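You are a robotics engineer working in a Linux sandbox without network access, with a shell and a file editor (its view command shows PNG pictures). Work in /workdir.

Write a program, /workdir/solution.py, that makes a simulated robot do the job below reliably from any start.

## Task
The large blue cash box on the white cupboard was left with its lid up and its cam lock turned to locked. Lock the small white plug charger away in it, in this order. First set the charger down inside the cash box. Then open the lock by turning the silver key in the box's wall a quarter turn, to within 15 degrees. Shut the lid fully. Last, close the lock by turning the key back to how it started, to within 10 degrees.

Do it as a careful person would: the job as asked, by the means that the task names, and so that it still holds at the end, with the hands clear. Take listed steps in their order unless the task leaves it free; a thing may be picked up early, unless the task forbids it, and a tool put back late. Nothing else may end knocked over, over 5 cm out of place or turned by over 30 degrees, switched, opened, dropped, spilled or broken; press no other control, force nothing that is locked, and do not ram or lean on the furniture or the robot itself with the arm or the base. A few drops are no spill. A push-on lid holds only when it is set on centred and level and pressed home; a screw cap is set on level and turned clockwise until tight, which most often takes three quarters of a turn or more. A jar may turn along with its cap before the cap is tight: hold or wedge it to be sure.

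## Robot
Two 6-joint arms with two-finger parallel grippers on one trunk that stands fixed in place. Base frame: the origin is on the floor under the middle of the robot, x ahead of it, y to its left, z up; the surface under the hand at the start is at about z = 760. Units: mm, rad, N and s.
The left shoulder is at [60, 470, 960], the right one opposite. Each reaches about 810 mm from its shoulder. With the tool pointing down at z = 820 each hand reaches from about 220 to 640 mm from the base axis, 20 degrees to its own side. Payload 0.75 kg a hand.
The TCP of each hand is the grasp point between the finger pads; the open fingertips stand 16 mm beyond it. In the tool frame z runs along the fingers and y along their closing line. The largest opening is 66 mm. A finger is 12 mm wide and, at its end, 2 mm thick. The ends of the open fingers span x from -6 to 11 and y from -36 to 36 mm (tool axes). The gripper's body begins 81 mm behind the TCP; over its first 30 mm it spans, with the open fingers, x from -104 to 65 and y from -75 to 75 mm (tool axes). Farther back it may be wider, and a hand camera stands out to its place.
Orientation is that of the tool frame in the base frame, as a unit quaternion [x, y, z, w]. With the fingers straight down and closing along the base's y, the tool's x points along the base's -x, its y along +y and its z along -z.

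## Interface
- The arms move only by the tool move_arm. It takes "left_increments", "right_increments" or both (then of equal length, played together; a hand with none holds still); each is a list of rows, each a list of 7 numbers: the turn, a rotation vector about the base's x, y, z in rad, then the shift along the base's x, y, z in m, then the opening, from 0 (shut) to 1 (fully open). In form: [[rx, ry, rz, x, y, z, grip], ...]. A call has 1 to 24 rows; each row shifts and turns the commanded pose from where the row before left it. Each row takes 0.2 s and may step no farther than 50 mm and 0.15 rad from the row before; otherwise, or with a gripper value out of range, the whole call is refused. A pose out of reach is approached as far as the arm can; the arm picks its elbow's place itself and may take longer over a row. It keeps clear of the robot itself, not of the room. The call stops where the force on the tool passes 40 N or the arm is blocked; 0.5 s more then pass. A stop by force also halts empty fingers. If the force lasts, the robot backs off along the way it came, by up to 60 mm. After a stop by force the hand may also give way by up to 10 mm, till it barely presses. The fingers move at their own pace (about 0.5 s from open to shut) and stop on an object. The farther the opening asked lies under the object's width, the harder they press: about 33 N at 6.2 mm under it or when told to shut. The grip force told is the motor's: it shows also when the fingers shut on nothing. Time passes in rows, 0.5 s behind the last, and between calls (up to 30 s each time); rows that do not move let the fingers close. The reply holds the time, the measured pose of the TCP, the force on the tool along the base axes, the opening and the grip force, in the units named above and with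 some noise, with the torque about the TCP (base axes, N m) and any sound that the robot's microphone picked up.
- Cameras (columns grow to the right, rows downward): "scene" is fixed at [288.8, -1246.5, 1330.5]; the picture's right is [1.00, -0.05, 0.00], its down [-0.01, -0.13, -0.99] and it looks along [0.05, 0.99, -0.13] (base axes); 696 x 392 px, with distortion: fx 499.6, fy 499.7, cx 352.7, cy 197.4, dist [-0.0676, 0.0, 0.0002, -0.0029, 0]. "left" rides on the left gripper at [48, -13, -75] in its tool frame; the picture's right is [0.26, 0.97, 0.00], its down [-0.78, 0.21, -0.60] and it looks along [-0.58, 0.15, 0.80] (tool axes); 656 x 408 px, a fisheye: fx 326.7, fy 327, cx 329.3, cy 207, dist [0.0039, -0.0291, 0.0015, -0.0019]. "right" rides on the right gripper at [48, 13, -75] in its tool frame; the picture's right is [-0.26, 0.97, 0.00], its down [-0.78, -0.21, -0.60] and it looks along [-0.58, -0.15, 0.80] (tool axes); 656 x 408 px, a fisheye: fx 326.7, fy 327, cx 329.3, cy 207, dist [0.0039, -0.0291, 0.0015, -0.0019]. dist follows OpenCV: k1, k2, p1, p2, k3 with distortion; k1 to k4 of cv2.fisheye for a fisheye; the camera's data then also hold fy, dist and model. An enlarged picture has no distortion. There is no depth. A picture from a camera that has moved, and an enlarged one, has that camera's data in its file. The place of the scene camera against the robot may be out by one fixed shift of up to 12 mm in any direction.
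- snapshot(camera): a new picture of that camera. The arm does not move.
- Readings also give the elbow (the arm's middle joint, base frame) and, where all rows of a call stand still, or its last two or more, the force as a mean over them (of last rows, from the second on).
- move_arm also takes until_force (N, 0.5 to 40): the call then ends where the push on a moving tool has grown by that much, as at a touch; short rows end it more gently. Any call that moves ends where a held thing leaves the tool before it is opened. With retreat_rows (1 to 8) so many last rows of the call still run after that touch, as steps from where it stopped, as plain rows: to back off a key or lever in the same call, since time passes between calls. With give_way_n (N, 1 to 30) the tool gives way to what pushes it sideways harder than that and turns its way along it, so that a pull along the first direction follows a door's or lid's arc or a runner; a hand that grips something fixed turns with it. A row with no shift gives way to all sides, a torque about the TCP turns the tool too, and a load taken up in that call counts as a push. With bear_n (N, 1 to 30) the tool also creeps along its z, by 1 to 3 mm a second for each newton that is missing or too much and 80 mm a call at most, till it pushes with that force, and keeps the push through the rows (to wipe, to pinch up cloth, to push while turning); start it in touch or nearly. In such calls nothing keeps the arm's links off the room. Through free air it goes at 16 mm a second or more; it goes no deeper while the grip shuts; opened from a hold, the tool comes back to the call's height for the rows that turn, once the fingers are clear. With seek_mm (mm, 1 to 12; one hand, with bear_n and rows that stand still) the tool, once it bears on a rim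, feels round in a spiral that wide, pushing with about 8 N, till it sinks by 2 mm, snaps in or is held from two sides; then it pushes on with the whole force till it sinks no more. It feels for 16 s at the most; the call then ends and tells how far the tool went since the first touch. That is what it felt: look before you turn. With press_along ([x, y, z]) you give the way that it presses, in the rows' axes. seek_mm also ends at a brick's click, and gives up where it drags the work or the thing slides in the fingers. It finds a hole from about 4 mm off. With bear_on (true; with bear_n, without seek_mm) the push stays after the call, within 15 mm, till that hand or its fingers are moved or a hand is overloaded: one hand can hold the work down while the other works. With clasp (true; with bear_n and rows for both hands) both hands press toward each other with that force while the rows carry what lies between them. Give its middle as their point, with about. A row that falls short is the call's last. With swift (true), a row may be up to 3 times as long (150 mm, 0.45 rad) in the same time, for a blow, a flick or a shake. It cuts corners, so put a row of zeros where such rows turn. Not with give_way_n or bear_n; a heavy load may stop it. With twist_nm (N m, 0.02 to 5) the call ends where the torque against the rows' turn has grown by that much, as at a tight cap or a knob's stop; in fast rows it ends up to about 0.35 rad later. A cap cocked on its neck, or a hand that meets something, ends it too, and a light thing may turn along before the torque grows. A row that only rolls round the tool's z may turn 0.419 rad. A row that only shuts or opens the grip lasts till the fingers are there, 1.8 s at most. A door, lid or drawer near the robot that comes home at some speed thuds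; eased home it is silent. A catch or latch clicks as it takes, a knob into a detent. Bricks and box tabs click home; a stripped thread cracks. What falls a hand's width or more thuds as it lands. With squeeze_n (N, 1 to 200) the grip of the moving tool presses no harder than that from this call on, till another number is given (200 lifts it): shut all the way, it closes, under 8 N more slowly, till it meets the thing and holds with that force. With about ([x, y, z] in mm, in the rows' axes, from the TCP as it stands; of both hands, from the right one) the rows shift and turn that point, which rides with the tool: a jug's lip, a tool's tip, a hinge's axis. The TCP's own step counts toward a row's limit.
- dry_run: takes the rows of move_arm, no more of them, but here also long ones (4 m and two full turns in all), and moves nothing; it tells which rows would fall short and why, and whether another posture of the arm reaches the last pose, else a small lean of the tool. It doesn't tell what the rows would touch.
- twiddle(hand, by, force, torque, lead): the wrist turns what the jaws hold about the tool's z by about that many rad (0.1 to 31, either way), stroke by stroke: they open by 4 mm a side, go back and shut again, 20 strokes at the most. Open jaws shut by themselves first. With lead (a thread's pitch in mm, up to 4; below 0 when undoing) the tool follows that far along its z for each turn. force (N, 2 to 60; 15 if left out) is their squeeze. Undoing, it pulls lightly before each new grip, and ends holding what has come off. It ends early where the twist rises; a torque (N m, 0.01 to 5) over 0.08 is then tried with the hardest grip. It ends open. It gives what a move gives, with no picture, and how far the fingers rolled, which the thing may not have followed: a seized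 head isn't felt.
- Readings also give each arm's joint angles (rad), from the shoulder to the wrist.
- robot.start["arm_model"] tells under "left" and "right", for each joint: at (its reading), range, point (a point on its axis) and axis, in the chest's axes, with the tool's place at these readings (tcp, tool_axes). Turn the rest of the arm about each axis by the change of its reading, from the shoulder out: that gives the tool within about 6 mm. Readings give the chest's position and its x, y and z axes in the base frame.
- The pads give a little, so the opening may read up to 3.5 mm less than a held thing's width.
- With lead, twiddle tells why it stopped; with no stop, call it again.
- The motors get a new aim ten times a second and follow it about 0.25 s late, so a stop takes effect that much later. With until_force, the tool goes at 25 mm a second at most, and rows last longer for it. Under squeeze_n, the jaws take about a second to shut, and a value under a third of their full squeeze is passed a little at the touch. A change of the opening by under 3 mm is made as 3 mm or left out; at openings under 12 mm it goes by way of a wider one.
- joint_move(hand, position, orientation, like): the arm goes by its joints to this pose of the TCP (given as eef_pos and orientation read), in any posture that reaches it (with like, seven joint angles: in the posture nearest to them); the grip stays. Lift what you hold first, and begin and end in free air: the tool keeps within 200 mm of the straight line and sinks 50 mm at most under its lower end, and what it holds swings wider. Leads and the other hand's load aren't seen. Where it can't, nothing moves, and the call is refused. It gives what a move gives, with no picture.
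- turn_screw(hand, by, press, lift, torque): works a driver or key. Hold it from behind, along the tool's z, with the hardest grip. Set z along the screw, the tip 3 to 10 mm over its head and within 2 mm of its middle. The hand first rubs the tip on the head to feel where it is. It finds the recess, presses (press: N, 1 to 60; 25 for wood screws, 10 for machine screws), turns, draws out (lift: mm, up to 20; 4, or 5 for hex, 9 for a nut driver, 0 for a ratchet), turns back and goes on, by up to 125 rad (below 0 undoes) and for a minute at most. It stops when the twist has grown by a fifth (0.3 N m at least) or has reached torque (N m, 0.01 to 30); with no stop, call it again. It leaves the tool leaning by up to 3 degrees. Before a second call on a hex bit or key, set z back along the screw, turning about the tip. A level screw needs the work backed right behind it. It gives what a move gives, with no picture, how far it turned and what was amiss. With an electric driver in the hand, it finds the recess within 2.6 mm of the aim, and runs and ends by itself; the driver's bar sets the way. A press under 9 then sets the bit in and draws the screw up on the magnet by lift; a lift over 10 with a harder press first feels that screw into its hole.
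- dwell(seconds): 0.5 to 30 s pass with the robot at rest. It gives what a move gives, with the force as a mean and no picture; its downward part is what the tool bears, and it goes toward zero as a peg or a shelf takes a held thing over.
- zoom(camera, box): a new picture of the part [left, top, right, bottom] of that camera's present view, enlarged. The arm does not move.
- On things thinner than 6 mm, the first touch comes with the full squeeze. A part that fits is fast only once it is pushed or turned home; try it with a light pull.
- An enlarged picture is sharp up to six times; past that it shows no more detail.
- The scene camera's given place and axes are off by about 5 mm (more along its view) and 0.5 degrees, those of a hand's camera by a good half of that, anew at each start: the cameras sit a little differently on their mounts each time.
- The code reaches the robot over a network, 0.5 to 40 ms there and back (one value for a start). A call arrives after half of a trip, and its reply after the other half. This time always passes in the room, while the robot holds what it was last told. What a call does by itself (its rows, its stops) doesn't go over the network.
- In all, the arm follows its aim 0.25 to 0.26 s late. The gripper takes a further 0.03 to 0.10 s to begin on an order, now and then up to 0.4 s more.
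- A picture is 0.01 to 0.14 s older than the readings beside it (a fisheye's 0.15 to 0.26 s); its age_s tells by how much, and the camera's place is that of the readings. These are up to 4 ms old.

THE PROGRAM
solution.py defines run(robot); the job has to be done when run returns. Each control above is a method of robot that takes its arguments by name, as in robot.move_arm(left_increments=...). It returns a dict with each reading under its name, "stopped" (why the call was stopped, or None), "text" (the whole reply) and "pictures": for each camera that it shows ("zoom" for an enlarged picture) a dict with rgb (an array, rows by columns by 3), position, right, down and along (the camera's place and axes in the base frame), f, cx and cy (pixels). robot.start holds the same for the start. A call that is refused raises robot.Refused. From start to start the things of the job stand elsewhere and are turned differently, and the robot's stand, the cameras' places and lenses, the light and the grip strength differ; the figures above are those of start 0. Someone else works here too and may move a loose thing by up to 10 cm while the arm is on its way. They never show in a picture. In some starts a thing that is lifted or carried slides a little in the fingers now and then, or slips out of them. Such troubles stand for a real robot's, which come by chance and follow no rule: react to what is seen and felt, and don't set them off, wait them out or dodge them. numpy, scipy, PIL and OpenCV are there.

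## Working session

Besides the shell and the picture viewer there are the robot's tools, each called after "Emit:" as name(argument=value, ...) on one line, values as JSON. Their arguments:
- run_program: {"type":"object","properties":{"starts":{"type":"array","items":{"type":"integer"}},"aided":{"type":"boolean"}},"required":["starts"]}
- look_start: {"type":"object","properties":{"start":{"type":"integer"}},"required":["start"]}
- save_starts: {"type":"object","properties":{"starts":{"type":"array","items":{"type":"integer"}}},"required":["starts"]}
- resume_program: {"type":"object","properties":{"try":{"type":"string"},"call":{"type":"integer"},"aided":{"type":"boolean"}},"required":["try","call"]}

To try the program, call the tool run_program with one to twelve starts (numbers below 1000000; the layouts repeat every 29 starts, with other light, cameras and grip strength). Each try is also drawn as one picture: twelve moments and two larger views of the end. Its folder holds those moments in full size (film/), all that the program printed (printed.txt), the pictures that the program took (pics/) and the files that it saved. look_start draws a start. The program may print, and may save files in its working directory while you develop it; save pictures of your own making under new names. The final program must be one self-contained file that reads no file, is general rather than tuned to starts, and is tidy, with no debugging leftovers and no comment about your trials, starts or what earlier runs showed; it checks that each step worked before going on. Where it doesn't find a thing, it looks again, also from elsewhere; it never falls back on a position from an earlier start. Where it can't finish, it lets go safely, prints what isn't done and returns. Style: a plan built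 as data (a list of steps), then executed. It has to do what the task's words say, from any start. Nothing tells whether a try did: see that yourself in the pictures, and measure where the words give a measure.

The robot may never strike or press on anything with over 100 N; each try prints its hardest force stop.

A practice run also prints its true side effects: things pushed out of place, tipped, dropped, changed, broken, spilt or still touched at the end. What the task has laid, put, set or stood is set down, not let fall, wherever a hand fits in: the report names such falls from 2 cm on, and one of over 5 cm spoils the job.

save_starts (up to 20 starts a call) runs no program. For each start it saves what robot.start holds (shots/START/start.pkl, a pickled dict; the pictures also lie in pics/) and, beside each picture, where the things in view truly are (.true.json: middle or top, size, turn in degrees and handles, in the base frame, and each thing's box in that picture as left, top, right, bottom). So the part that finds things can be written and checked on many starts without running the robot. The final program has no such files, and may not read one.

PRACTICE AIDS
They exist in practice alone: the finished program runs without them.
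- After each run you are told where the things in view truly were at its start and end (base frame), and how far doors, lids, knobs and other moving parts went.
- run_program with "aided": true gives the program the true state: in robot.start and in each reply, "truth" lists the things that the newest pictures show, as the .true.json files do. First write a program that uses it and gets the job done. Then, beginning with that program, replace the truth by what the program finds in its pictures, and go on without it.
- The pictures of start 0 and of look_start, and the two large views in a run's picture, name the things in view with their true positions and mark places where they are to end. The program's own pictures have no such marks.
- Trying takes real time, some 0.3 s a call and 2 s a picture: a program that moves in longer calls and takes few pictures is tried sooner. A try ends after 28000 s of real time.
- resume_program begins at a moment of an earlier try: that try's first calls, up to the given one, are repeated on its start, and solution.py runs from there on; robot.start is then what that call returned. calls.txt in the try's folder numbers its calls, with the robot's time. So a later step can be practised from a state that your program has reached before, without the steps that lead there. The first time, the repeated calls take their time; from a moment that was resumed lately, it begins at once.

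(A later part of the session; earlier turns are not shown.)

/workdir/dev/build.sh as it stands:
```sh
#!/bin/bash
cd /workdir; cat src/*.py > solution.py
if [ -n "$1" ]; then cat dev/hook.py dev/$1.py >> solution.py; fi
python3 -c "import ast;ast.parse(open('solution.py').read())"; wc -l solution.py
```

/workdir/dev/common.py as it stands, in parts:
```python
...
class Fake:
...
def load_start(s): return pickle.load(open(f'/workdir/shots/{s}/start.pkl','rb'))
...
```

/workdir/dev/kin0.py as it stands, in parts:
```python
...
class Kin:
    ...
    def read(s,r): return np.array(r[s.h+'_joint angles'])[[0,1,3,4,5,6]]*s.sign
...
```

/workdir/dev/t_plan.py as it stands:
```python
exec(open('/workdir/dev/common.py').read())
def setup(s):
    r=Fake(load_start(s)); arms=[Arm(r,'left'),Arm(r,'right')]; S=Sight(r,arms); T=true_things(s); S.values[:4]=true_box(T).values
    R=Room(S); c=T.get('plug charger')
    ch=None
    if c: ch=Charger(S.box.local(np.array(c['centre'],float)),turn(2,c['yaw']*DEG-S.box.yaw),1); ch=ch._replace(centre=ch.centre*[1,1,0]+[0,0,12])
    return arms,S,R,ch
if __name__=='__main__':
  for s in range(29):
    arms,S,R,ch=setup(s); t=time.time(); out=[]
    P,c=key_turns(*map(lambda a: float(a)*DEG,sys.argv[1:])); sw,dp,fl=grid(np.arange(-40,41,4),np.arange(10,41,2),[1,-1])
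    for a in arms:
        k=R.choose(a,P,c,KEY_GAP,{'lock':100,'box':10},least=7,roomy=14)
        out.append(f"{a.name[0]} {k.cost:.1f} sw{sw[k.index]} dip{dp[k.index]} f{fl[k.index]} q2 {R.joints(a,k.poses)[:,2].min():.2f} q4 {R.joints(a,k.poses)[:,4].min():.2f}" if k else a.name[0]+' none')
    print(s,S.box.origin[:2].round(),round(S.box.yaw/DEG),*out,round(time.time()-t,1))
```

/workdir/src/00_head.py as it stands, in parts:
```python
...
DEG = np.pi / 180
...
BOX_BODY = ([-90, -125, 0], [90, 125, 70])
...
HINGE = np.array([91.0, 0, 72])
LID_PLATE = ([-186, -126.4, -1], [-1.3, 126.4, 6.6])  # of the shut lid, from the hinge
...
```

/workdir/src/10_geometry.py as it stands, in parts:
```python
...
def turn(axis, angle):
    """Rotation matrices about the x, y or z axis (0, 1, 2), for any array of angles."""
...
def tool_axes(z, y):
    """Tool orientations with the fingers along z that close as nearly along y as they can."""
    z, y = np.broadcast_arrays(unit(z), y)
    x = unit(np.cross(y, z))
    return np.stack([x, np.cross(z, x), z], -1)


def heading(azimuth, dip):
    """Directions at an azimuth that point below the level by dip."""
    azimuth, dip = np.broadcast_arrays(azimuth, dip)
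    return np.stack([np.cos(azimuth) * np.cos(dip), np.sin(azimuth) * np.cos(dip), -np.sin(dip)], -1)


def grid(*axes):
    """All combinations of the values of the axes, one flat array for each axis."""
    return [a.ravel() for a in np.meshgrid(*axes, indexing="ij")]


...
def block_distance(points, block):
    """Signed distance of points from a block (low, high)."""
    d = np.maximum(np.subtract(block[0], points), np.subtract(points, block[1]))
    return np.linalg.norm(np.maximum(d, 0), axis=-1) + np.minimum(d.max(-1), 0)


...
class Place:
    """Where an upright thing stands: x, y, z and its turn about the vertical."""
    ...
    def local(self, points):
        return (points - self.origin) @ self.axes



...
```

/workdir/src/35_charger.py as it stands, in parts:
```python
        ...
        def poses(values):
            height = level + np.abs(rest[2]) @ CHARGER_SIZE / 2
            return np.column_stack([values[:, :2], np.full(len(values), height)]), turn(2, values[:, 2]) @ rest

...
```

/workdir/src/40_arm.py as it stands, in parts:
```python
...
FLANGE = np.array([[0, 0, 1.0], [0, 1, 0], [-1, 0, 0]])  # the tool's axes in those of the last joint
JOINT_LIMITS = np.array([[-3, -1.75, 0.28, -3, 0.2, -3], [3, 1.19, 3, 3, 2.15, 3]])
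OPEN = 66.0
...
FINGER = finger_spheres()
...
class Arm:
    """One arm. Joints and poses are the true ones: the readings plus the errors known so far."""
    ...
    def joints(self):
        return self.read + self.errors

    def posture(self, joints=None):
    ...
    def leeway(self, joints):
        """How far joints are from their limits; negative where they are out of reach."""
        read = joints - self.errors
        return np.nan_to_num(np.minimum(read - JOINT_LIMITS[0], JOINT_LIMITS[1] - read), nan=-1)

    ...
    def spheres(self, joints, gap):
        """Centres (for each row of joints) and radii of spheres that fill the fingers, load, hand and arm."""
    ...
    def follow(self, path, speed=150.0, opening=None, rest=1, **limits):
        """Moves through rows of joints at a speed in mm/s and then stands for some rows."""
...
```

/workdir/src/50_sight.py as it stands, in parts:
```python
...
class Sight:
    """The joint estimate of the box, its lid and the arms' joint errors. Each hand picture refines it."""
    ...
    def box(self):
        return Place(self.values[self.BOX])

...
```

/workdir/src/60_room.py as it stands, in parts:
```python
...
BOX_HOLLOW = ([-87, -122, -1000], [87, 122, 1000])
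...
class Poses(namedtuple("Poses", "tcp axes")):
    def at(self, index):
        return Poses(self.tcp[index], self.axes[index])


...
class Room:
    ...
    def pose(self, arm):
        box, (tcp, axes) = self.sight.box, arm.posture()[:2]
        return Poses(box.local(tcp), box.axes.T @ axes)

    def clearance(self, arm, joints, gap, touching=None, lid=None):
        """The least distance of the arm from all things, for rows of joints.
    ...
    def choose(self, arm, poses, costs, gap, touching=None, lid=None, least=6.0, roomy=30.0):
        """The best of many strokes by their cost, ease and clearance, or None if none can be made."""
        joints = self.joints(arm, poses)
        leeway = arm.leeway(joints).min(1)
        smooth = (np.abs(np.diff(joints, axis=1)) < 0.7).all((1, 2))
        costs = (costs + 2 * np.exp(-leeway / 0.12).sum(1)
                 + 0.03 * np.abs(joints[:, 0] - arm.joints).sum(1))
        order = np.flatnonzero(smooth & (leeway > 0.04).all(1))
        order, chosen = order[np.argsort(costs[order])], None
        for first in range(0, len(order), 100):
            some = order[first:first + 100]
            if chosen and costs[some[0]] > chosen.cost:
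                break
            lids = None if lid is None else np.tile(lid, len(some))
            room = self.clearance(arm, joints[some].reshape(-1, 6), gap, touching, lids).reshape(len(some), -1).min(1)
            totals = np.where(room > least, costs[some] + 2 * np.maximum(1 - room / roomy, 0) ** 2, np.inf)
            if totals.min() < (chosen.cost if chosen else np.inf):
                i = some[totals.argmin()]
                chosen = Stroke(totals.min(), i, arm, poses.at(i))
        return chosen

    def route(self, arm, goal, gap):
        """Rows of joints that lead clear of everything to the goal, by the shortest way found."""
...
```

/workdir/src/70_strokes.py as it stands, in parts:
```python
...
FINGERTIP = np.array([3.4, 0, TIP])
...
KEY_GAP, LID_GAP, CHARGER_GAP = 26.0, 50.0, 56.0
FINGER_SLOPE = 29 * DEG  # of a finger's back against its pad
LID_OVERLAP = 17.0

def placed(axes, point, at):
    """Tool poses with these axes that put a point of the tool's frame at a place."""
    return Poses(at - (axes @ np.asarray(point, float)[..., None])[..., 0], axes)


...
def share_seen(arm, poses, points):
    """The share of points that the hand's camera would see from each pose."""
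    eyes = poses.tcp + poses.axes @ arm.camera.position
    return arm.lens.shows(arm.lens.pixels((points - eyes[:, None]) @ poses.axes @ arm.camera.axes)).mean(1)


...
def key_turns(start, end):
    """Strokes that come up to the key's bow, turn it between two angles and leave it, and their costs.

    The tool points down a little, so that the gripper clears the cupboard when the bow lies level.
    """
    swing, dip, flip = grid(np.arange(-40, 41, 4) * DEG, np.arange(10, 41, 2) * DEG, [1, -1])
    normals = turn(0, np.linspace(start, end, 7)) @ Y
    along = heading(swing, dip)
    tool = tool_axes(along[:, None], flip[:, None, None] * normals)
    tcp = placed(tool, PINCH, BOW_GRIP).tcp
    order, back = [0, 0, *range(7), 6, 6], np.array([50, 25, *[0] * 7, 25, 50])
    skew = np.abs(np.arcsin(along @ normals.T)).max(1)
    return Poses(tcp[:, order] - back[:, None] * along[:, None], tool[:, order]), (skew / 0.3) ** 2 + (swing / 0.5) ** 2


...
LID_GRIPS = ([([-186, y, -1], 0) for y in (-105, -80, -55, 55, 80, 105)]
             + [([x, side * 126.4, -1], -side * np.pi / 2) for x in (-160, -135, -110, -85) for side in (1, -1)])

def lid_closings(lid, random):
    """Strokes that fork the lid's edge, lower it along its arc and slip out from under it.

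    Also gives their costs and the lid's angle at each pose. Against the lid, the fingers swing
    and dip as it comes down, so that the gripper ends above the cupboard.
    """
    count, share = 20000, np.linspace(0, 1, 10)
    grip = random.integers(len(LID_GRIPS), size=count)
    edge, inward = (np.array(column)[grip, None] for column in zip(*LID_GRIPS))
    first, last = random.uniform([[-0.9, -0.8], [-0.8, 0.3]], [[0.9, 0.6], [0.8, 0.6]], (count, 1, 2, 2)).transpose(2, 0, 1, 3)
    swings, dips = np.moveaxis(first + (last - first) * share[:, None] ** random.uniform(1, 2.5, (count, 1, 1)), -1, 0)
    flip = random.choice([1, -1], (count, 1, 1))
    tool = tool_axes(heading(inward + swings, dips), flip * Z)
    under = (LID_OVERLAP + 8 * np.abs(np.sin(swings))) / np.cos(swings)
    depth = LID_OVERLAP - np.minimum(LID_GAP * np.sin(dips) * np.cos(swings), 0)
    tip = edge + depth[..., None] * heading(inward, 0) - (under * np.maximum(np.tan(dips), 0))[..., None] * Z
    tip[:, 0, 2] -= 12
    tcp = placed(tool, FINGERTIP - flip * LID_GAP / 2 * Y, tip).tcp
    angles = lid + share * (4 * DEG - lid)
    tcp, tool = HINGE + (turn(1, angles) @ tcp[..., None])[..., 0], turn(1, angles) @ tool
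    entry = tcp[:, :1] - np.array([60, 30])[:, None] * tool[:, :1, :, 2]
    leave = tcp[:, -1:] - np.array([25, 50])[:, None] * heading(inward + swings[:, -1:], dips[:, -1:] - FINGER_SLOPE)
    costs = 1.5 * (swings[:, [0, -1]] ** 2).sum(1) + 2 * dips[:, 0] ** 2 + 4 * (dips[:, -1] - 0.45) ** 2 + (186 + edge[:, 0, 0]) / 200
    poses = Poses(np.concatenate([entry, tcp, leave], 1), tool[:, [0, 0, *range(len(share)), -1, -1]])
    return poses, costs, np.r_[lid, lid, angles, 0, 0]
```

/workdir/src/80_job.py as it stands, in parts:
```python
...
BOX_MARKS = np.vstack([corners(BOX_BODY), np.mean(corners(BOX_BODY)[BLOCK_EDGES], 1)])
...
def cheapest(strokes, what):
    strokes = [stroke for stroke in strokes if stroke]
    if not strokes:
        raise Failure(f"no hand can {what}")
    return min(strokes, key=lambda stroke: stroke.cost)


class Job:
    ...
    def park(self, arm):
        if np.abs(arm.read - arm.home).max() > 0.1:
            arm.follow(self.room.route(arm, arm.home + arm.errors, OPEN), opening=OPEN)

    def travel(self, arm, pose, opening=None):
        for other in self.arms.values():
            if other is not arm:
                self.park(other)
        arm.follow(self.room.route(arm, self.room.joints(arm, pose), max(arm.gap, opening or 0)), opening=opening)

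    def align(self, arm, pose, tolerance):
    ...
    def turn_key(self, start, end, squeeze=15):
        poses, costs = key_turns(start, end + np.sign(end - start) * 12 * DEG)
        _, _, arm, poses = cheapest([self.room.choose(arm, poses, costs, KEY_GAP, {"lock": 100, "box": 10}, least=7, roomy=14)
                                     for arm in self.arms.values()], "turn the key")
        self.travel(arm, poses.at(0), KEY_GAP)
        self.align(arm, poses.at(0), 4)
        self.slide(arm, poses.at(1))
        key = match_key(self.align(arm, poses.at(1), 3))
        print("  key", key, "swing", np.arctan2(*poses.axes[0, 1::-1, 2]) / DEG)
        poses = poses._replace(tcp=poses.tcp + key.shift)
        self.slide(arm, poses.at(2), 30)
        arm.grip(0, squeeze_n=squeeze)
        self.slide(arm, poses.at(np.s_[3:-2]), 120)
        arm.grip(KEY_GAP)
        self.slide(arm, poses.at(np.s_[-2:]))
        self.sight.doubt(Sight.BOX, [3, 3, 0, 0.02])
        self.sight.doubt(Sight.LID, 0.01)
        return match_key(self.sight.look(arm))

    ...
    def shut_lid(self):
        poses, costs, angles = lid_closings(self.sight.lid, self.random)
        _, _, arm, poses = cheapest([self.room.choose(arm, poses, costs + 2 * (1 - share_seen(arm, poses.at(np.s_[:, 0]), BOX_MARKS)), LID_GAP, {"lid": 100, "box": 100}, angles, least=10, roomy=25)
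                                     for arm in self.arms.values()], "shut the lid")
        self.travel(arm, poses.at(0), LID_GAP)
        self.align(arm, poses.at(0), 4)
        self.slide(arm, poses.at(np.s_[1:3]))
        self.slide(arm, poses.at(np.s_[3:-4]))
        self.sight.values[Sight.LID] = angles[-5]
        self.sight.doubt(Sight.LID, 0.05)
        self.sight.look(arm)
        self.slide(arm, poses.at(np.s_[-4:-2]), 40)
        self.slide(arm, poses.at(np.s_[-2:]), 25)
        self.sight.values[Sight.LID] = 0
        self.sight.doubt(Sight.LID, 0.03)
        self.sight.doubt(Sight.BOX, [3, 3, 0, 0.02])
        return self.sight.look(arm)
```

Emit:
run_program(starts=[0,2,7,8,9,12], aided=true)

```text
start 0: the program ran to its end; ended at 142 s after 68 calls; force stops 0; side effects: none; picture: runs/015_start0/film.png
truly, at the start (base frame, mm): plug charger middle [504.0, 48.0, 907.0], turned -38.0 degrees; cash box key middle [411.0, 225.0, 948.0], turned to 0.0 degrees (shut 0.0, open 90.0); cash box lid middle [595.0, 231.0, 1060.0], turned to 85.0 degrees (shut 0.0, open 105.0); cash box middle [509.0, 228.0, 930.0], turned -88.0 degrees
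truly, at the end (base frame, mm): plug charger middle [504.0, 48.0, 907.0], turned -38.0 degrees; cash box key middle [412.0, 231.0, 948.0], turned to 2.5 degrees (shut 0.0, open 90.0); cash box lid middle [509.0, 232.0, 969.0], turned to -0.0 degrees (shut 0.0, open 105.0); cash box middle [509.0, 232.0, 930.0], turned -89.0 degrees
truly, parts that move: cash box key turns from 0 (shut) to 90 (open) degrees: 0 at the start, 0 to 90 on the way, 2.5 at the end; cash box lid turns from 0 (shut) to 105 (open) degrees: 85 at the start, -0 to 105 on the way, -0 at the end
  key Key(angle=np.float64(-0.026179938779914882), shift=array([-0. , -1.1, -0.6]), score=np.float32(0.8600553)) swing 0.0
  grip 0 2.1 16.5 [-126.5   -1.    52.6] [true box [510. 228.] 1.9 lid 105.0 key -0.0]
  grip 26.0 25.8 0.1 [-128.9   -2.    50.8] [true box [511. 226.] 1.9 lid 105.0 key 90.0]
KEY 93.0 0.73 [true box [511. 226.] 1.9 lid 105.0 key 90.0]
LID True -0.8 [true box [510. 230.] 1.3 lid -0.0 key 90.0]
  key Key(angle=np.float64(1.5838862961848539), shift=array([ 0. , -2.8,  0.9]), score=np.float32(0.6483926)) swing 0.0
  grip 0 5.3 16.8 [-127.1   -3.8   53.7] [true box [511. 230.] 1.3 lid -0.0 key 90.0]
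  grip 26.0 26.2 0.0 [-128.9    0.    55.4] [true box [511. 232.] 0.6 lid -0.0 key 2.5]
KEY 4.5 0.88 [true box [511. 232.] 0.6 lid -0.0 key 2.5]
unmatched []

start 2: the program ran to its end; ended at 128 s after 70 calls; force stops 0; side effects: none; picture: runs/015_start2/film.png
truly, at the start (base frame, mm): plug charger middle [446.0, -79.0, 907.0], turned -64.0 degrees; cash box key middle [498.0, 163.0, 948.0], turned to 0.0 degrees (shut 0.0, open 90.0); cash box lid middle [544.0, 341.0, 1060.0], turned to 85.0 degrees (shut 0.0, open 105.0); cash box middle [523.0, 258.0, 930.0], turned -15.0 degrees
truly, at the end (base frame, mm): plug charger middle [446.0, -79.0, 907.0], turned -64.0 degrees; cash box key middle [447.0, 181.0, 945.0], turned to 90.0 degrees (shut 0.0, open 90.0); cash box lid middle [476.0, 273.0, 969.0], turned to -0.0 degrees (shut 0.0, open 105.0); cash box middle [476.0, 274.0, 930.0], turned -19.0 degrees; marker pen middle [563.0, -72.0, 904.0], turned 180.0 degrees; pen middle [622.0, -90.0, 900.0], turned -70.0 degrees; marker cap middle [563.0, -125.0, 904.0], turned -180.0 degrees; order book middle [782.0, 35.0, 901.0], turned -87.0 degrees; pen pot middle [852.0, -100.0, 944.0], turned -90.0 degrees
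truly, parts that move: cash box key turns from 0 (shut) to 90 (open) degrees: 0 at the start, 0 to 90 on the way, 90 at the end; cash box lid turns from 0 (shut) to 105 (open) degrees: 85 at the start, -0 to 105 on the way, -0 at the end; ink pad lid turns from 0 (shut) to 115 (open) degrees: 110 at the start, 110 to 110 on the way, 110 at the end
  key Key(angle=np.float64(-0.026179938779914882), shift=array([-0. , -0.1,  0.1]), score=np.float32(0.5780554)) swing 0.0
  grip 0 2.1 16.7 [-127.3    0.6   53.9] [true box [523. 259.] 75.3 lid 105.0 key 0.0]
  grip 26.0 26.0 0.0 [-126.7    1.8   53.5] [true box [523. 260.] 75.6 lid 105.0 key 90.0]
KEY 88.5 0.86 [true box [523. 260.] 75.6 lid 105.0 key 90.0]
LID False 0.0 [true box [499. 279.] 68.3 lid 4.6 key 90.0]
FAIL the right hand could not be lined up with the box
unmatched [(55, 'lid'), (61, 'key2'), (63, 'key2'), (65, 'key2'), (67, 'key2'), (69, 'key2')]

start 7: the program ran to its end; ended at 112 s after 55 calls; force stops 0; side effects: none; picture: runs/015_start7/film.png
truly, at the start (base frame, mm): plug charger middle [505.0, -40.0, 907.0], turned -114.0 degrees; cash box key middle [498.0, 188.0, 948.0], turned to 0.0 degrees (shut 0.0, open 90.0); cash box lid middle [591.0, 348.0, 1060.0], turned to 85.0 degrees (shut 0.0, open 105.0); cash box middle [547.0, 273.0, 930.0], turned -30.0 degrees
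truly, at the end (base frame, mm): plug charger middle [505.0, -40.0, 907.0], turned -114.0 degrees; cash box key middle [497.0, 190.0, 945.0], turned to 90.0 degrees (shut 0.0, open 90.0); cash box lid middle [544.0, 274.0, 969.0], turned to -0.0 degrees (shut 0.0, open 105.0); cash box middle [544.0, 275.0, 930.0], turned -31.0 degrees; marker pen middle [563.0, -72.0, 904.0], turned 180.0 degrees
truly, parts that move: cash box key turns from 0 (shut) to 90 (open) degrees: 0 at the start, 0 to 90 on the way, 90 at the end; cash box lid turns from 0 (shut) to 105 (open) degrees: 85 at the start, -0 to 105 on the way, -0 at the end; ink pad lid turns from 0 (shut) to 115 (open) degrees: 110 at the start, 110 to 110 on the way, 110 at the end; postal scale tare button slides from 0 (shut) to 2 (open) mm: -0 at the start, -0 to -0 on the way, -0 at the end; packing cupboard door turns from 0 (shut) to 108 (open) degrees: 0 at the start, 0 to 0 on the way, 0 at the end
  key Key(angle=np.float64(4.85722573273506e-17), shift=array([ 0. , -1.3,  0.6]), score=np.float32(0.72762275)) swing -8.0
  grip 0 3.4 16.3 [-126.5   -0.9   56.9] [true box [549. 274.] 60.2 lid 105.0 key -0.0]
  grip 26.0 26.2 0.0 [-128.6    0.2   50.5] [true box [548. 274.] 59.9 lid 105.0 key 90.0]
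KEY 93.0 0.85 [true box [548. 274.] 59.9 lid 105.0 key 90.0]
LID True -0.3 [true box [545. 276.] 59.0 lid -0.0 key 90.0]
FAIL no clear way was found for the left arm
unmatched []

start 8: the program ran to its end; ended at 64 s after 43 calls; force stops 0; side effects: cash box key is still touched; picture: runs/015_start8/film.png
truly, at the start (base frame, mm): plug charger middle [555.0, -168.0, 907.0], turned -62.0 degrees; cash box key middle [596.0, 140.0, 948.0], turned to -0.0 degrees (shut 0.0, open 90.0); cash box lid middle [652.0, 315.0, 1060.0], turned to 85.0 degrees (shut 0.0, open 105.0)
truly, at the end (base frame, mm): plug charger middle [555.0, -168.0, 907.0], turned -62.0 degrees; cash box key middle [599.0, 141.0, 948.0], turned to 0.0 degrees (shut 0.0, open 90.0); cash box lid middle [663.0, 348.0, 1056.0], turned to 105.0 degrees (shut 0.0, open 105.0); cash box middle [628.0, 234.0, 930.0], turned -17.0 degrees; marker pen middle [663.0, -122.0, 904.0], turned 180.0 degrees; pen middle [722.0, -140.0, 900.0], turned -70.0 degrees; marker cap middle [663.0, -175.0, 904.0], turned -180.0 degrees; order book middle [882.0, -15.0, 901.0], turned -87.0 degrees; packing cupboard door middle [481.0, 59.0, 510.0], turned to 0.0 degrees (shut 0.0, open 108.0)
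truly, parts that move: cash box key turns from 0 (shut) to 90 (open) degrees: -0 at the start, -0 to -0 on the way, 0 at the end; cash box lid turns from 0 (shut) to 105 (open) degrees: 85 at the start, 85 to 105 on the way, 105 at the end; packing cupboard door turns from 0 (shut) to 108 (open) degrees: 0 at the start, 0 to 0 on the way, 0 at the end
  key Key(angle=np.float64(0.01308996938995756), shift=array([0. , 1.5, 0. ]), score=np.float32(0.71108735)) swing -36.0
  grip 0 9.4 14.7 [-123.6    7.1   55. ] [true box [626. 234.] 72.4 lid 105.0 key -0.0]
  STOP call 43 stopped in row 10 (left hand): the held thing left the tool; the commanded pose is now the measured one
FAIL the left arm was stopped (stopped in row 10 (left hand): the held thing left the tool; the commanded pose is now the measured one)
unmatched [(8, 'tip')]

start 9: the program ran to its end; ended at 136 s after 70 calls; force stops 0; side effects: none; picture: runs/015_start9/film.png
truly, at the start (base frame, mm): plug charger middle [511.0, -166.0, 907.0], turned 12.0 degrees; cash box key middle [571.0, 295.0, 948.0], turned to 0.0 degrees (shut 0.0, open 90.0); cash box lid middle [644.0, 126.0, 1060.0], turned to 85.0 degrees (shut 0.0, open 105.0)
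truly, at the end (base frame, mm): plug charger middle [511.0, -166.0, 907.0], turned 12.0 degrees; cash box key middle [570.0, 296.0, 948.0], turned to 2.3 degrees (shut 0.0, open 90.0); cash box lid middle [608.0, 207.0, 969.0], turned to -0.0 degrees (shut 0.0, open 105.0)
truly, parts that move: cash box key turns from 0 (shut) to 90 (open) degrees: 0 at the start, 0 to 90 on the way, 2.3 at the end; cash box lid turns from 0 (shut) to 105 (open) degrees: 85 at the start, -0 to 105 on the way, -0 at the end; ink pad lid turns from 0 (shut) to 115 (open) degrees: 110 at the start, 110 to 110 on the way, 110 at the end
  key Key(angle=np.float64(0.05235987755982996), shift=array([ 0. , -1.2, -0.3]), score=np.float32(0.86326677)) swing 0.0
  grip 0 2.2 16.6 [-126.3   -1.8   54.4] [true box [610. 203.] -66.6 lid 105.0 key 0.1]
  grip 26.0 26.6 0.1 [-127.6    1.6   55.2] [true box [610. 204.] -67.0 lid 105.0 key 90.0]
KEY 89.2 0.74 [true box [610. 204.] -67.0 lid 105.0 key 90.0]
LID True 0.3 [true box [610. 204.] -67.0 lid -0.0 key 90.0]
  key Key(angle=np.float64(1.5969762655748114), shift=array([0. , 0.1, 0.6]), score=np.float32(0.8182377)) swing 4.000000000000001
  grip 0 7.6 17.1 [-124.4   -0.2   55.4] [true box [610. 204.] -67.0 lid -0.0 key 89.9]
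  grip 26.0 26.3 0.0 [-131.7   -0.9   56. ] [true box [609. 205.] -66.6 lid -0.0 key 2.3]
KEY 5.3 0.9 [true box [609. 205.] -66.6 lid -0.0 key 2.3]
unmatched [(7, 'tip')]

start 12: the program ran to its end; ended at 136 s after 73 calls; force stops 0; side effects: none; picture: runs/015_start12/film.png
truly, at the start (base frame, mm): plug charger middle [480.0, -72.0, 907.0], turned -42.0 degrees; cash box key middle [471.0, 300.0, 948.0], turned to 0.0 degrees (shut 0.0, open 90.0); cash box lid middle [637.0, 220.0, 1060.0], turned to 85.0 degrees (shut 0.0, open 105.0); cash box middle [559.0, 258.0, 930.0], turned -116.0 degrees
truly, at the end (base frame, mm): plug charger middle [480.0, -72.0, 907.0], turned -42.0 degrees; cash box key middle [468.0, 295.0, 948.0], turned to 2.0 degrees (shut 0.0, open 90.0); cash box lid middle [556.0, 256.0, 969.0], turned to -0.0 degrees (shut 0.0, open 105.0); cash box middle [557.0, 256.0, 930.0], turned -114.0 degrees
truly, parts that move: cash box key turns from 0 (shut) to 90 (open) degrees: 0 at the start, 0 to 90 on the way, 2 at the end; cash box lid turns from 0 (shut) to 105 (open) degrees: 85 at the start, -0 to 105 on the way, -0 at the end; ink pad lid turns from 0 (shut) to 115 (open) degrees: 110 at the start, 110 to 110 on the way, 110 at the end
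  key Key(angle=np.float64(0.01308996938995756), shift=array([ 0. , -2.1,  0.2]), score=np.float32(0.6690297)) swing 16.0
  grip 0 4.5 16.5 [-127.3   -3.7   51.6] [true box [561. 256.] -25.4 lid 105.0 key 0.2]
  grip 26.0 26.1 0.1 [-127.2   -5.8   54.9] [true box [560. 255.] -24.9 lid 105.0 key 90.0]
KEY 87.8 0.76 [true box [560. 255.] -24.9 lid 105.0 key 90.0]
LID True -0.2 [true box [560. 255.] -24.7 lid -0.0 key 90.0]
  key Key(angle=np.float64(1.4791665410651944), shift=array([ 0. , -0.9,  0.7]), score=np.float32(0.82848704)) swing 16.0
  grip 0 5.8 16.3 [-125.3   -3.    53.3] [true box [561. 255.] -24.7 lid -0.0 key 84.1]
  grip 26.0 25.8 0.1 [-129.7   -4.1   54.9] [true box [559. 255.] -23.7 lid -0.0 key 2.0]
KEY 3.0 0.83 [true box [559. 255.] -23.7 lid -0.0 key 2.0]
unmatched []
```

```bash
cd /workdir && python3 dev/show.py 015_start2 45 47 51 55 && cp dev/p.png dev/p1.png; python3 - <<'EOF'
exec(open('/workdir/dev/t_plan.py').read().split("if __name__")[0])
arms,S,R,ch=setup(8); a=arms[1]
P,c=key_turns(0,102*DEG); sw,dp,fl=grid(np.arange(-40,41,4),np.arange(10,41,2),[1,-1])
J=R.joints(a,P); ok=np.isfinite(J).all((1,2))
for i in np.flatnonzero(ok):
    if dp[i]>=16: print(sw[i],dp[i],fl[i],a.leeway(J[i]).min(0),np.abs(np.diff(J[i],axis=0)).max().round(2),R.clearance(a,J[i],KEY_GAP,{'lock':100,'box':10}).min().round(1))
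print(load_start(8)['arm_model']['right'])
EOF
```

```text
-40 16 1 [ 2.03 -0.04  0.06  1.46  0.19 -0.13] 6.03 0.8
-40 16 -1 [ 2.03 -0.04  0.06  1.46  0.19  0.59] 0.44 -22.2
-36 16 1 [ 2.06  0.03  0.2   1.36  0.09 -0.12] 5.83 0.9
-36 16 -1 [2.06 0.03 0.2  1.36 0.09 0.62] 0.46 -22.1
-36 18 1 [ 2.06  0.01  0.13  1.58  0.1  -0.03] 5.98 4.8
-36 18 -1 [2.06 0.01 0.13 1.58 0.1  0.44] 0.41 -17.3
-36 20 1 [ 2.07 -0.05  0.    1.79  0.11 -0.04] 0.46 8.8
-36 20 -1 [ 2.07 -0.05  0.    1.79  0.11  0.25] 0.46 -12.3
-32 16 1 [ 2.09  0.06  0.27  1.21 -0.   -0.11] 5.71 0.9
-32 16 -1 [ 2.09  0.06  0.27  1.21 -0.    0.54] 0.57 -22.0
-32 18 1 [ 2.09  0.05  0.22  1.53 -0.    0.01] 5.87 4.9
-32 18 -1 [ 2.09  0.05  0.22  1.53 -0.    0.34] 0.45 -17.1
-32 20 1 [2.09 0.02 0.14 1.84 0.01 0.02] 0.37 8.9
-32 20 -1 [2.09 0.02 0.14 1.84 0.01 0.18] 0.37 -12.2
-32 22 1 [ 2.1  -0.04  0.    2.1   0.04  0.29] 0.46 12.9
-32 22 -1 [ 2.1  -0.04  0.    2.1   0.04  0.04] 0.46 -7.1
-28 16 1 [ 2.12  0.08  0.31  0.9  -0.1  -0.11] 5.51 1.0
-28 16 -1 [ 2.12  0.08  0.31  0.9  -0.1   0.28] 0.79 -22.3
-28 18 1 [ 2.13  0.07  0.26  1.47 -0.1   0.04] 5.58 4.9
-28 18 -1 [ 2.13  0.07  0.26  1.47 -0.1   0.11] 0.7 -16.9
-28 20 1 [ 2.13  0.05  0.19  2.04 -0.08  0.25] 0.41 8.9
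-28 20 -1 [ 2.13  0.05  0.19  2.04 -0.08 -0.  ] 0.41 -12.0
-28 22 1 [ 2.13  0.01  0.1   2.38 -0.03  0.58] 0.39 13.0
-28 22 -1 [ 2.13  0.01  0.1   2.38 -0.03 -0.09] 0.39 -6.9
-24 16 1 [ 2.16  0.09  0.32 -0.06 -0.18  0.06] 3.5 1.1
-24 16 -1 [ 2.16  0.09  0.32 -0.06 -0.18 -0.05] 6.05 -22.6
-24 18 1 [ 2.16  0.08  0.27  1.2  -0.19  0.29] 4.55 5.0
-24 18 -1 [ 2.16  0.08  0.27  1.2  -0.19 -0.07] 5.97 -17.3
-24 20 1 [ 2.16  0.06  0.21  2.92 -0.13  1.15] 0.34 9.0
-24 20 -1 [ 2.16  0.06  0.21  2.92 -0.13 -0.07] 5.97 -11.9
-24 22 1 [ 2.16  0.02  0.12  2.96 -0.07  1.19] 0.37 13.1
-24 22 -1 [ 2.16  0.02  0.12  2.96 -0.07 -0.02] 5.98 -6.7
-20 16 1 [ 2.18  0.08  0.31  0.84 -0.11  0.71] 0.85 1.1
-20 16 -1 [ 2.18  0.08  0.31  0.84 -0.11 -0.13] 5.96 -22.8
-20 18 1 [ 2.18  0.07  0.26  1.46 -0.11  1.32] 0.76 5.1
-20 18 -1 [ 2.18  0.07  0.26  1.46 -0.11  0.  ] 5.96 -17.5
-20 20 1 [ 2.18  0.05  0.2   2.09 -0.09  1.51] 0.41 9.1
-20 20 -1 [ 2.18  0.05  0.2   2.09 -0.09 -0.03] 5.96 -12.2
-20 22 1 [ 2.18  0.01  0.1   2.43 -0.04  1.45] 0.38 13.0
-20 22 -1 [ 2.18  0.01  0.1   2.43 -0.04 -0.08] 5.96 -6.8
-16 16 1 [ 2.2   0.07  0.28  1.19 -0.01  1.05] 0.59 1.2
-16 16 -1 [ 2.2   0.07  0.28  1.19 -0.01 -0.11] 5.96 -22.9
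-16 18 1 [ 2.2   0.05  0.22  1.52 -0.01  1.37] 0.45 5.1
-16 18 -1 [ 2.2   0.05  0.22  1.52 -0.01 -0.02] 5.96 -17.7
-16 20 1 [2.2  0.03 0.15 1.85 0.   1.69] 0.36 9.0
-16 20 -1 [ 2.2   0.03  0.15  1.85  0.   -0.14] 5.96 -12.4
-16 22 1 [ 2.2  -0.03  0.02  2.12  0.04  1.62] 0.44 13.0
-16 22 -1 [ 2.2  -0.03  0.02  2.12  0.04 -0.05] 5.97 -7.1
-12 16 1 [2.23 0.03 0.21 1.35 0.08 1.2 ] 0.47 1.2
-12 16 -1 [ 2.23  0.03  0.21  1.35  0.08 -0.1 ] 5.97 -23.0
-12 18 1 [2.23 0.01 0.14 1.57 0.08 1.42] 0.42 5.1
-12 18 -1 [ 2.23  0.01  0.14  1.57  0.08 -0.08] 5.97 -17.8
-12 20 1 [ 2.23 -0.03  0.03  1.79  0.1   1.63] 0.43 9.0
-12 20 -1 [ 2.23 -0.03  0.03  1.79  0.1  -0.03] 5.97 -12.6
-8 16 1 [ 2.25 -0.03  0.08  1.45  0.18  1.3 ] 0.43 1.2
-8 16 -1 [ 2.25 -0.03  0.08  1.45  0.18 -0.03] 5.97 -23.1
{'at': [-0.00087, -0.33563, 0.0, 1.58458, -0.00087, 1.90066, 0.00035], 'range': [[-3.05433, 3.05433], [-1.81514, 1.22173], [0.0, 0.0], [0.03491, 3.10669], [-3.05433, 3.05433], [-1.8326, 2.19911], [-3.05433, 3.05433]], 'point': [[60.0, -470.0, -48.0], [60.0, -470.0, 0.0], [60.0, -470.0, 0.0], [17.4, -470.0, 302.9], [207.2, -470.1, 366.1], [302.0, -470.2, 397.8], [301.2, -470.3, 293.0]], 'axis': [[0.0, 0.0, 1.0], [0.0009, 1.0, 0.0], [0.0, 0.0, 0.0], [0.0009, 1.0, 0.0], [0.9487, -0.0008, 0.3163], [0.0012, 1.0, -0.0009], [-0.008, -0.0009, -1.0]], 'slides': [False, False, False, False, False, False, False], 'tcp': [300.5, -470.4, 198.0], 'tool_axes': [[-1.0, 0.0023, 0.0072], [0.0023, 1.0, -0.0009], [-0.0072, -0.0009, -1.0]]}
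```

View /workdir/dev/p1.png

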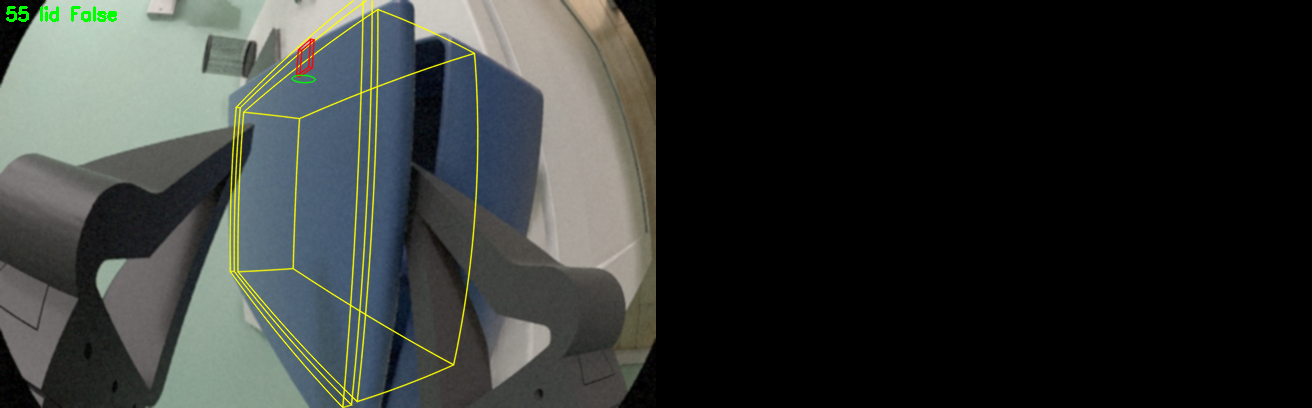

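```bash
cd /workdir && python3 - <<'EOF'
exec(open('/workdir/dev/t_plan.py').read().split("if __name__")[0])
for run in ('015_start2','015_start0','015_start7','015_start9'):
    L=pickle.load(open(f'runs/{run}/log.pkl','rb'))
    for e in L:
        if e['tag']=='lid': 
            a=Arm(Fake(load_start(0)),e['hand']); p=a.posture(e['read']+e['values'][Sight.JOINTS[e['hand']]]); b=Place(e['values'][:4]); ax=b.axes.T@p.axes
            print(run,e['n'],e['matched'],e['values'][4]/DEG,e['T']['cash box lid']['now'],b.local(p.tcp),'dip',-np.arcsin(ax[2,2])/DEG,'az',np.arctan2(ax[1,2],ax[0,2])/DEG)
L=pickle.load(open(f'runs/015_start7/log.pkl','rb')); e=L[-1]
arms,S,R,ch=setup(7); S.values=e['values']; a=arms[0]; a.read=e['read']; a.errors=e['values'][5:11]; R.charger=ch
P,c=key_turns(93*DEG,-12*DEG); k=R.choose(a,P,c,KEY_GAP,{'lock':100,'box':10},least=7,roomy=14); g=R.joints(a,k.poses.at(0))
print(a.joints,g,R.clearance(a,[a.joints,g],50),R.clearance(a,[a.joints,g],26))
for goal in (a.home,):
    print(R.route(a,goal,50))
a.read=a.home; print(R.route(a,g,50))
EOF
```

```text
015_start2 46 True 105.40814594629349 105.0 [149.09 183.95 194.78] dip -2.701321505129538 az -106.3591788168911
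015_start2 48 True 105.37695069476663 105.0 [152.71 176.96 192.35] dip -2.7187435856162865 az -105.2719186496731
015_start2 52 True 19.81090579770031 20.5 [-20.84 115.12 137.51] dip 11.617418532105695 az -118.82357038357269
015_start2 55 False 0.0 4.6 [ -7.89 148.15 102.07] dip 21.701860843161402 az -125.9994105441126
015_start0 40 True 104.50928269504858 105.0 [118.64 171.73 223.7 ] dip 27.815838935035316 az -74.74149342949433
015_start0 42 True 104.5626423948615 105.0 [117.57 167.44 231.37] dip 25.750568846977863 az -72.7446605722736
015_start0 46 True 24.094264002488195 24.9 [-21.01 123.47 151.36] dip 13.22263639648901 az -84.13262769462347
015_start0 49 True -0.8454963474876177 -0.0 [-44.7  152.47 101.26] dip 30.99753964800399 az -87.87720418557169
015_start7 46 True 104.11721053938196 105.0 [133.24 192.99 230.34] dip 2.0477412674104887 az -84.86936870387953
015_start7 48 True 104.02883534479528 105.0 [136.98 184.88 218.8 ] dip 1.9740684824006967 az -85.10833105665662
015_start7 52 True 23.20835708137292 26.1 [-37.98 118.01 165.23] dip 3.6653090067743435 az -98.5218991170092
015_start7 55 True -0.3434195434014369 -0.0 [-53.58 160.53  91.71] dip 18.272390173632335 az -102.28669136798983
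015_start9 43 True 104.98517237814414 105.0 [ 111.61 -176.    231.18] dip 2.103435716814743 az 69.42036059611212
015_start9 45 True 105.0150551334503 105.0 [ 114.66 -172.56  220.68] dip 1.9362848508638042 az 69.45591741346459
015_start9 49 True 28.373528678684796 26.8 [ -42.59 -126.01  166.96] dip 7.410377461110882 az 84.81491157104267
015_start9 52 True 0.31829091784887903 -0.0 [ -79.81 -161.06  102.9 ] dip 25.114527755978475 az 74.61649826412444
[-0.14 -0.24  2.61 -2.11  0.71  0.79] [-1.06  0.86  0.95  1.1   1.8  -0.3 ] [28.2  33.04] [23.23 31.42]
[[-0.04 -0.53  2.59 -1.78  0.76  0.62]
 [-0.03 -0.29  2.01 -1.17  1.    0.78]
 [ 0.   -0.34  1.59 -0.    1.9   0.  ]]
[[-0.94  0.45  1.08  0.74  1.72  0.11]
 [-1.06  0.86  0.95  1.1   1.8  -0.3 ]]
```

```bash
cd /workdir && python3 - <<'EOF'
p='src/70_strokes.py'; s=open(p).read()
i=s.index('def lid_closings')
s=s[:i]+'''def lid_closings(lid, random):
    """Strokes that fork the lid's edge, lower it along its arc and slip out from under it.

    Also gives their costs and the lid's angle at each pose. Against the lid, the fingers swing
    and dip as it comes down, so that the gripper ends above the cupboard and the finger above the rim.
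    """
    count, share = 20000, np.linspace(0, 1, 10)
    grip = random.integers(len(LID_GRIPS), size=count)
    edge, inward = (np.array(column)[grip, None] for column in zip(*LID_GRIPS))
    first = random.uniform([-0.9, -0.8], [0.9, 0.6], (count, 1, 2))
    last = random.uniform([-0.8, 0.3], [0.8, 0.6], (count, 1, 2))
    swings, dips = np.moveaxis(first + (last - first) * share[:, None] ** random.uniform(1, 2.5, (count, 1, 1)), -1, 0)
    flip = random.choice([1, -1], (count, 1, 1))
    tool = tool_axes(heading(inward + swings, dips), flip * Z)
    depth = LID_OVERLAP - np.minimum(LID_GAP * np.sin(dips) * np.cos(swings), 0)
    below = (LID_OVERLAP + 8 * np.abs(np.sin(swings))) / np.cos(swings) * np.maximum(np.tan(dips), 0)
    below[:, 0] += 12
    tip = edge + depth[..., None] * heading(inward, 0) - below[..., None] * Z
    height = RIM_CLEARANCE + below[:, -1:] + 35 * np.maximum(FINGER_SLOPE - dips[:, -1:], 0)
    angles = lid + share * (height / -tip[:, -1:, 0] - lid)
    tcp = HINGE + (turn(1, angles) @ placed(tool, FINGERTIP - flip * LID_GAP / 2 * Y, tip).tcp[..., None])[..., 0]
    tool = turn(1, angles) @ tool
    entry = tcp[:, :1] - np.array([60, 30])[:, None] * tool[:, :1, :, 2]
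    leave = tcp[:, -1:] - np.array([25, 50])[:, None] * heading(inward + swings[:, -1:], 0)
    order = [0, 0, *range(len(share)), -1, -1]
    costs = 1.5 * (swings[:, [0, -1]] ** 2).sum(1) + 2 * dips[:, 0] ** 2 + 10 * angles[:, -1]
    return Poses(np.concatenate([entry, tcp, leave], 1), tool[:, order]), costs, angles[:, order]
'''
s=s.replace("LID_OVERLAP = 17.0","LID_OVERLAP, RIM_CLEARANCE = 17.0, 6.0")
s=s.replace("grid(np.arange(-40, 41, 4) * DEG, np.arange(10, 41, 2) * DEG, [1, -1])","grid(np.arange(-40, 41, 2) * DEG, np.arange(16, 35) * DEG, [1, -1])")
open(p,'w').write(s)
p='src/60_room.py'; s=open(p).read()
s=s.replace("lids = None if lid is None else np.tile(lid, len(some))","lids = None if lid is None else np.broadcast_to(lid, joints.shape[:2])[some].ravel()")
open(p,'w').write(s)
p='src/40_arm.py'; s=open(p).read()
s=s.replace("[[-3, -1.75, 0.28, -3, 0.2, -3], [3, 1.19, 3, 3, 2.15, 3]]","[[-3.04, -1.8, 0.28, -3.04, 0.1, -3.04], [3.04, 1.22, 3.09, 3.04, 2.19, 3.04]]")
open(p,'w').write(s)
p='src/80_job.py'; s=open(p).read()
s=s.replace('''        arm.follow(self.room.route(arm, self.room.joints(arm, pose), max(arm.gap, opening or 0)), opening=opening)
''','''        goal, gap = self.room.joints(arm, pose), max(arm.gap, opening or 0)
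        try:
            way = self.room.route(arm, goal, gap)
        except Failure:
            self.park(arm)
            way = self.room.route(arm, goal, arm.gap)
        arm.follow(way, opening=opening)
''').replace("arm.follow(self.room.route(arm, arm.home + arm.errors, OPEN), opening=OPEN)","arm.follow(self.room.route(arm, arm.home + arm.errors, arm.gap))")
s=s.replace('''        _, _, arm, poses = cheapest([self.room.choose(arm, poses, costs + 2''','''        _, index, arm, poses = cheapest([self.room.choose(arm, poses, costs + 2''').replace("angles[-5]","angles[index, -5]").replace('{"lid": 100, "box": 100}','{"lid": 100, "box": 100}')
s=s.replace('''print("  key", key, "swing", np.arctan2(*poses.axes[0, 1::-1, 2]) / DEG)''','''print("  key", arm.name, key.shift[1:], round(key.angle / DEG), "swing", np.arctan2(*poses.axes[0, 1::-1, 2]) // DEG)''')
open(p,'w').write(s)
EOF
cat > dev/t_plan4.py <<'EOF'
exec(open('/workdir/dev/t_plan.py').read().split("if __name__")[0])
for s in range(29):
    arms,S,R,ch=setup(s)
    P,c,lids=lid_closings(105*DEG,R.random)
    k=cheapest([R.choose(a,P,c+2*(1-share_seen(a,P.at(np.s_[:,0]),BOX_MARKS)),LID_GAP,{'lid':100,'box':100},lids,least=10,roomy=25) for a in arms],'x'); a=k.arm
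    C,r=a.spheres(R.joints(a,k.poses),LID_GAP); n=len(FINGER); pts=S.box.local(C)
    d=block_distance((pts-HINGE)@turn(1,lids[k.index]),LID_PLATE)-r
    db=np.maximum(block_distance(pts, BOX_BODY), -block_distance(pts, BOX_HOLLOW))-r
    np.set_printoptions(precision=0)
    out=''
    for se in ((0,102),(90,-12)):
        P,c=key_turns(*np.array(se)*DEG); kk=cheapest([R.choose(a,P,c,KEY_GAP,{'lock':100,'box':10},least=7,roomy=14) for a in arms],'x'); z=kk.poses.axes[0,:,2]
        out+=f" | {kk.arm.name[0]} {kk.cost:.1f} sw {np.arctan2(z[1],z[0])/DEG:.0f} dip {-np.arcsin(z[2])/DEG:.0f} lw {kk.arm.leeway(R.joints(kk.arm,kk.poses)).min():.2f}"
    print(s,a.name,round(k.cost,1),round(lids[k.index,-1]/DEG,1),'entry',d[:3,:2*n].min(1),'box',db[-4:,:2*n].min(1),out)
EOF
python3 dev/t_plan4.py; dev/build.sh x1
```

```text
0 left 2.5 5.7 entry [38. 18. 12.] box [35.  5. 11. 35.]  | l 1.8 sw 0 dip 21 lw 0.65 | l 1.8 sw 2 dip 21 lw 0.48
1 left 2.3 6.0 entry [36. 20. 12.] box [36.  7. 13. 35.]  | l 1.8 sw 0 dip 21 lw 0.79 | l 1.8 sw 0 dip 21 lw 0.60
2 left 2.2 6.1 entry [38. 14. 13.] box [39.  6. 14. 38.]  | r 2.1 sw 0 dip 21 lw 0.27 | r 2.1 sw 0 dip 21 lw 0.27
3 left 2.4 6.8 entry [40. 19. 12.] box [30.  6. 12. 36.]  | l 1.8 sw 0 dip 21 lw 0.80 | l 1.8 sw 0 dip 21 lw 0.60
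4 left 2.5 6.6 entry [37. 19. 12.] box [37.  9. 16. 36.]  | l 1.8 sw 0 dip 21 lw 0.74 | l 1.8 sw 2 dip 21 lw 0.57
5 right 2.0 6.6 entry [40. 18. 12.] box [30.  5. 12. 35.]  | l 1.8 sw 2 dip 21 lw 0.64 | l 1.9 sw 2 dip 21 lw 0.44
6 left 2.1 7.0 entry [41. 15. 13.] box [34.  5.  8. 28.]  | r 2.2 sw 4 dip 21 lw 0.29 | r 2.1 sw 6 dip 21 lw 0.33
7 left 1.9 6.9 entry [43. 17. 12.] box [35.  5.  9. 30.]  | l 2.3 sw -6 dip 21 lw 0.29 | l 2.3 sw -6 dip 21 lw 0.29
8 left 2.0 7.0 entry [43. 17. 13.] box [34.  5.  8. 29.]  | r 5.3 sw -14 dip 19 lw 0.05 | r 5.6 sw -16 dip 20 lw 0.06
9 left 2.6 5.8 entry [40. 20. 12.] box [35.  7. 12. 36.]  | l 3.0 sw 2 dip 29 lw 0.81 | l 3.0 sw 0 dip 29 lw 0.80
10 left 2.2 5.8 entry [35. 18. 12.] box [36.  6. 12. 36.]  | l 3.0 sw 2 dip 29 lw 0.94 | l 3.0 sw 0 dip 29 lw 0.92
11 left 2.1 5.7 entry [40. 18. 12.] box [35.  6. 12. 36.]  | l 1.8 sw 0 dip 21 lw 0.70 | l 1.8 sw 2 dip 21 lw 0.53
12 left 5.0 7.1 entry [28.  4.  2.] box [38. 10. 14. 32.]  | l 2.7 sw 14 dip 21 lw 0.34 | l 2.5 sw 18 dip 22 lw 0.30
13 left 2.1 5.8 entry [37. 15. 12.] box [36.  6. 12. 36.]  | l 3.0 sw 2 dip 29 lw 0.81 | l 3.0 sw 0 dip 29 lw 0.80
14 left 2.3 5.7 entry [32. 14. 12.] box [35.  5. 11. 35.]  | l 1.8 sw 0 dip 21 lw 0.77 | l 1.8 sw 0 dip 21 lw 0.58
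15 left 2.5 6.5 entry [36. 17. 12.] box [36.  9. 15. 37.]  | l 1.8 sw 0 dip 21 lw 0.71 | l 1.8 sw 2 dip 21 lw 0.54
16 left 2.5 6.5 entry [36. 17. 12.] box [36.  9. 15. 37.]  | l 1.8 sw 0 dip 21 lw 0.63 | l 1.8 sw 2 dip 21 lw 0.46
17 left 2.5 5.8 entry [36. 14. 12.] box [35.  5. 11. 35.]  | l 1.8 sw 0 dip 21 lw 0.74 | l 1.8 sw 2 dip 21 lw 0.57
18 left 2.1 5.9 entry [36. 20. 12.] box [36.  7. 13. 36.]  | l 1.8 sw 0 dip 21 lw 0.64 | l 1.8 sw 0 dip 21 lw 0.64
19 left 2.7 6.4 entry [38. 21. 12.] box [38.  7. 11. 32.]  | l 1.9 sw 2 dip 21 lw 0.51 | l 1.9 sw 6 dip 21 lw 0.41
20 left 3.1 5.7 entry [30.  7.  7.] box [35.  5. 12. 35.]  | l 1.8 sw 2 dip 21 lw 0.63 | l 1.9 sw 4 dip 21 lw 0.47
21 left 2.3 6.0 entry [36. 20. 12.] box [36.  7. 13. 35.]  | l 1.8 sw 0 dip 21 lw 0.76 | l 1.8 sw 2 dip 21 lw 0.58
22 right 3.1 8.2 entry [41. 18. 12.] box [25.  5. 11. 35.]  | l 2.2 sw 4 dip 21 lw 0.25 | l 2.2 sw 12 dip 21 lw 0.33
23 right 1.8 6.2 entry [43. 17. 13.] box [34.  6. 10. 32.]  | l 2.8 sw 16 dip 21 lw 0.36 | l 2.6 sw 18 dip 22 lw 0.25
24 left 2.0 5.7 entry [40. 18. 12.] box [35.  6. 12. 36.]  | l 1.8 sw 0 dip 21 lw 0.70 | l 1.8 sw 2 dip 21 lw 0.53
25 left 1.9 7.0 entry [43. 17. 13.] box [34.  5.  8. 29.]  | r 2.4 sw 8 dip 21 lw 0.24 | r 2.1 sw 12 dip 21 lw 0.32
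26 left 1.9 5.7 entry [40. 18. 12.] box [35.  6. 12. 36.]  | l 1.8 sw 0 dip 21 lw 0.70 | l 1.8 sw 2 dip 21 lw 0.53
27 left 2.5 6.4 entry [38. 21. 12.] box [38.  7. 11. 32.]  | l 1.8 sw 0 dip 21 lw 0.66 | l 1.8 sw 2 dip 21 lw 0.50
28 left 1.5 6.0 entry [44. 17. 12.] box [34.  5. 10. 33.]  | l 2.7 sw -12 dip 21 lw 0.25 | r 2.5 sw 12 dip 21 lw 0.23
1127 solution.py
```

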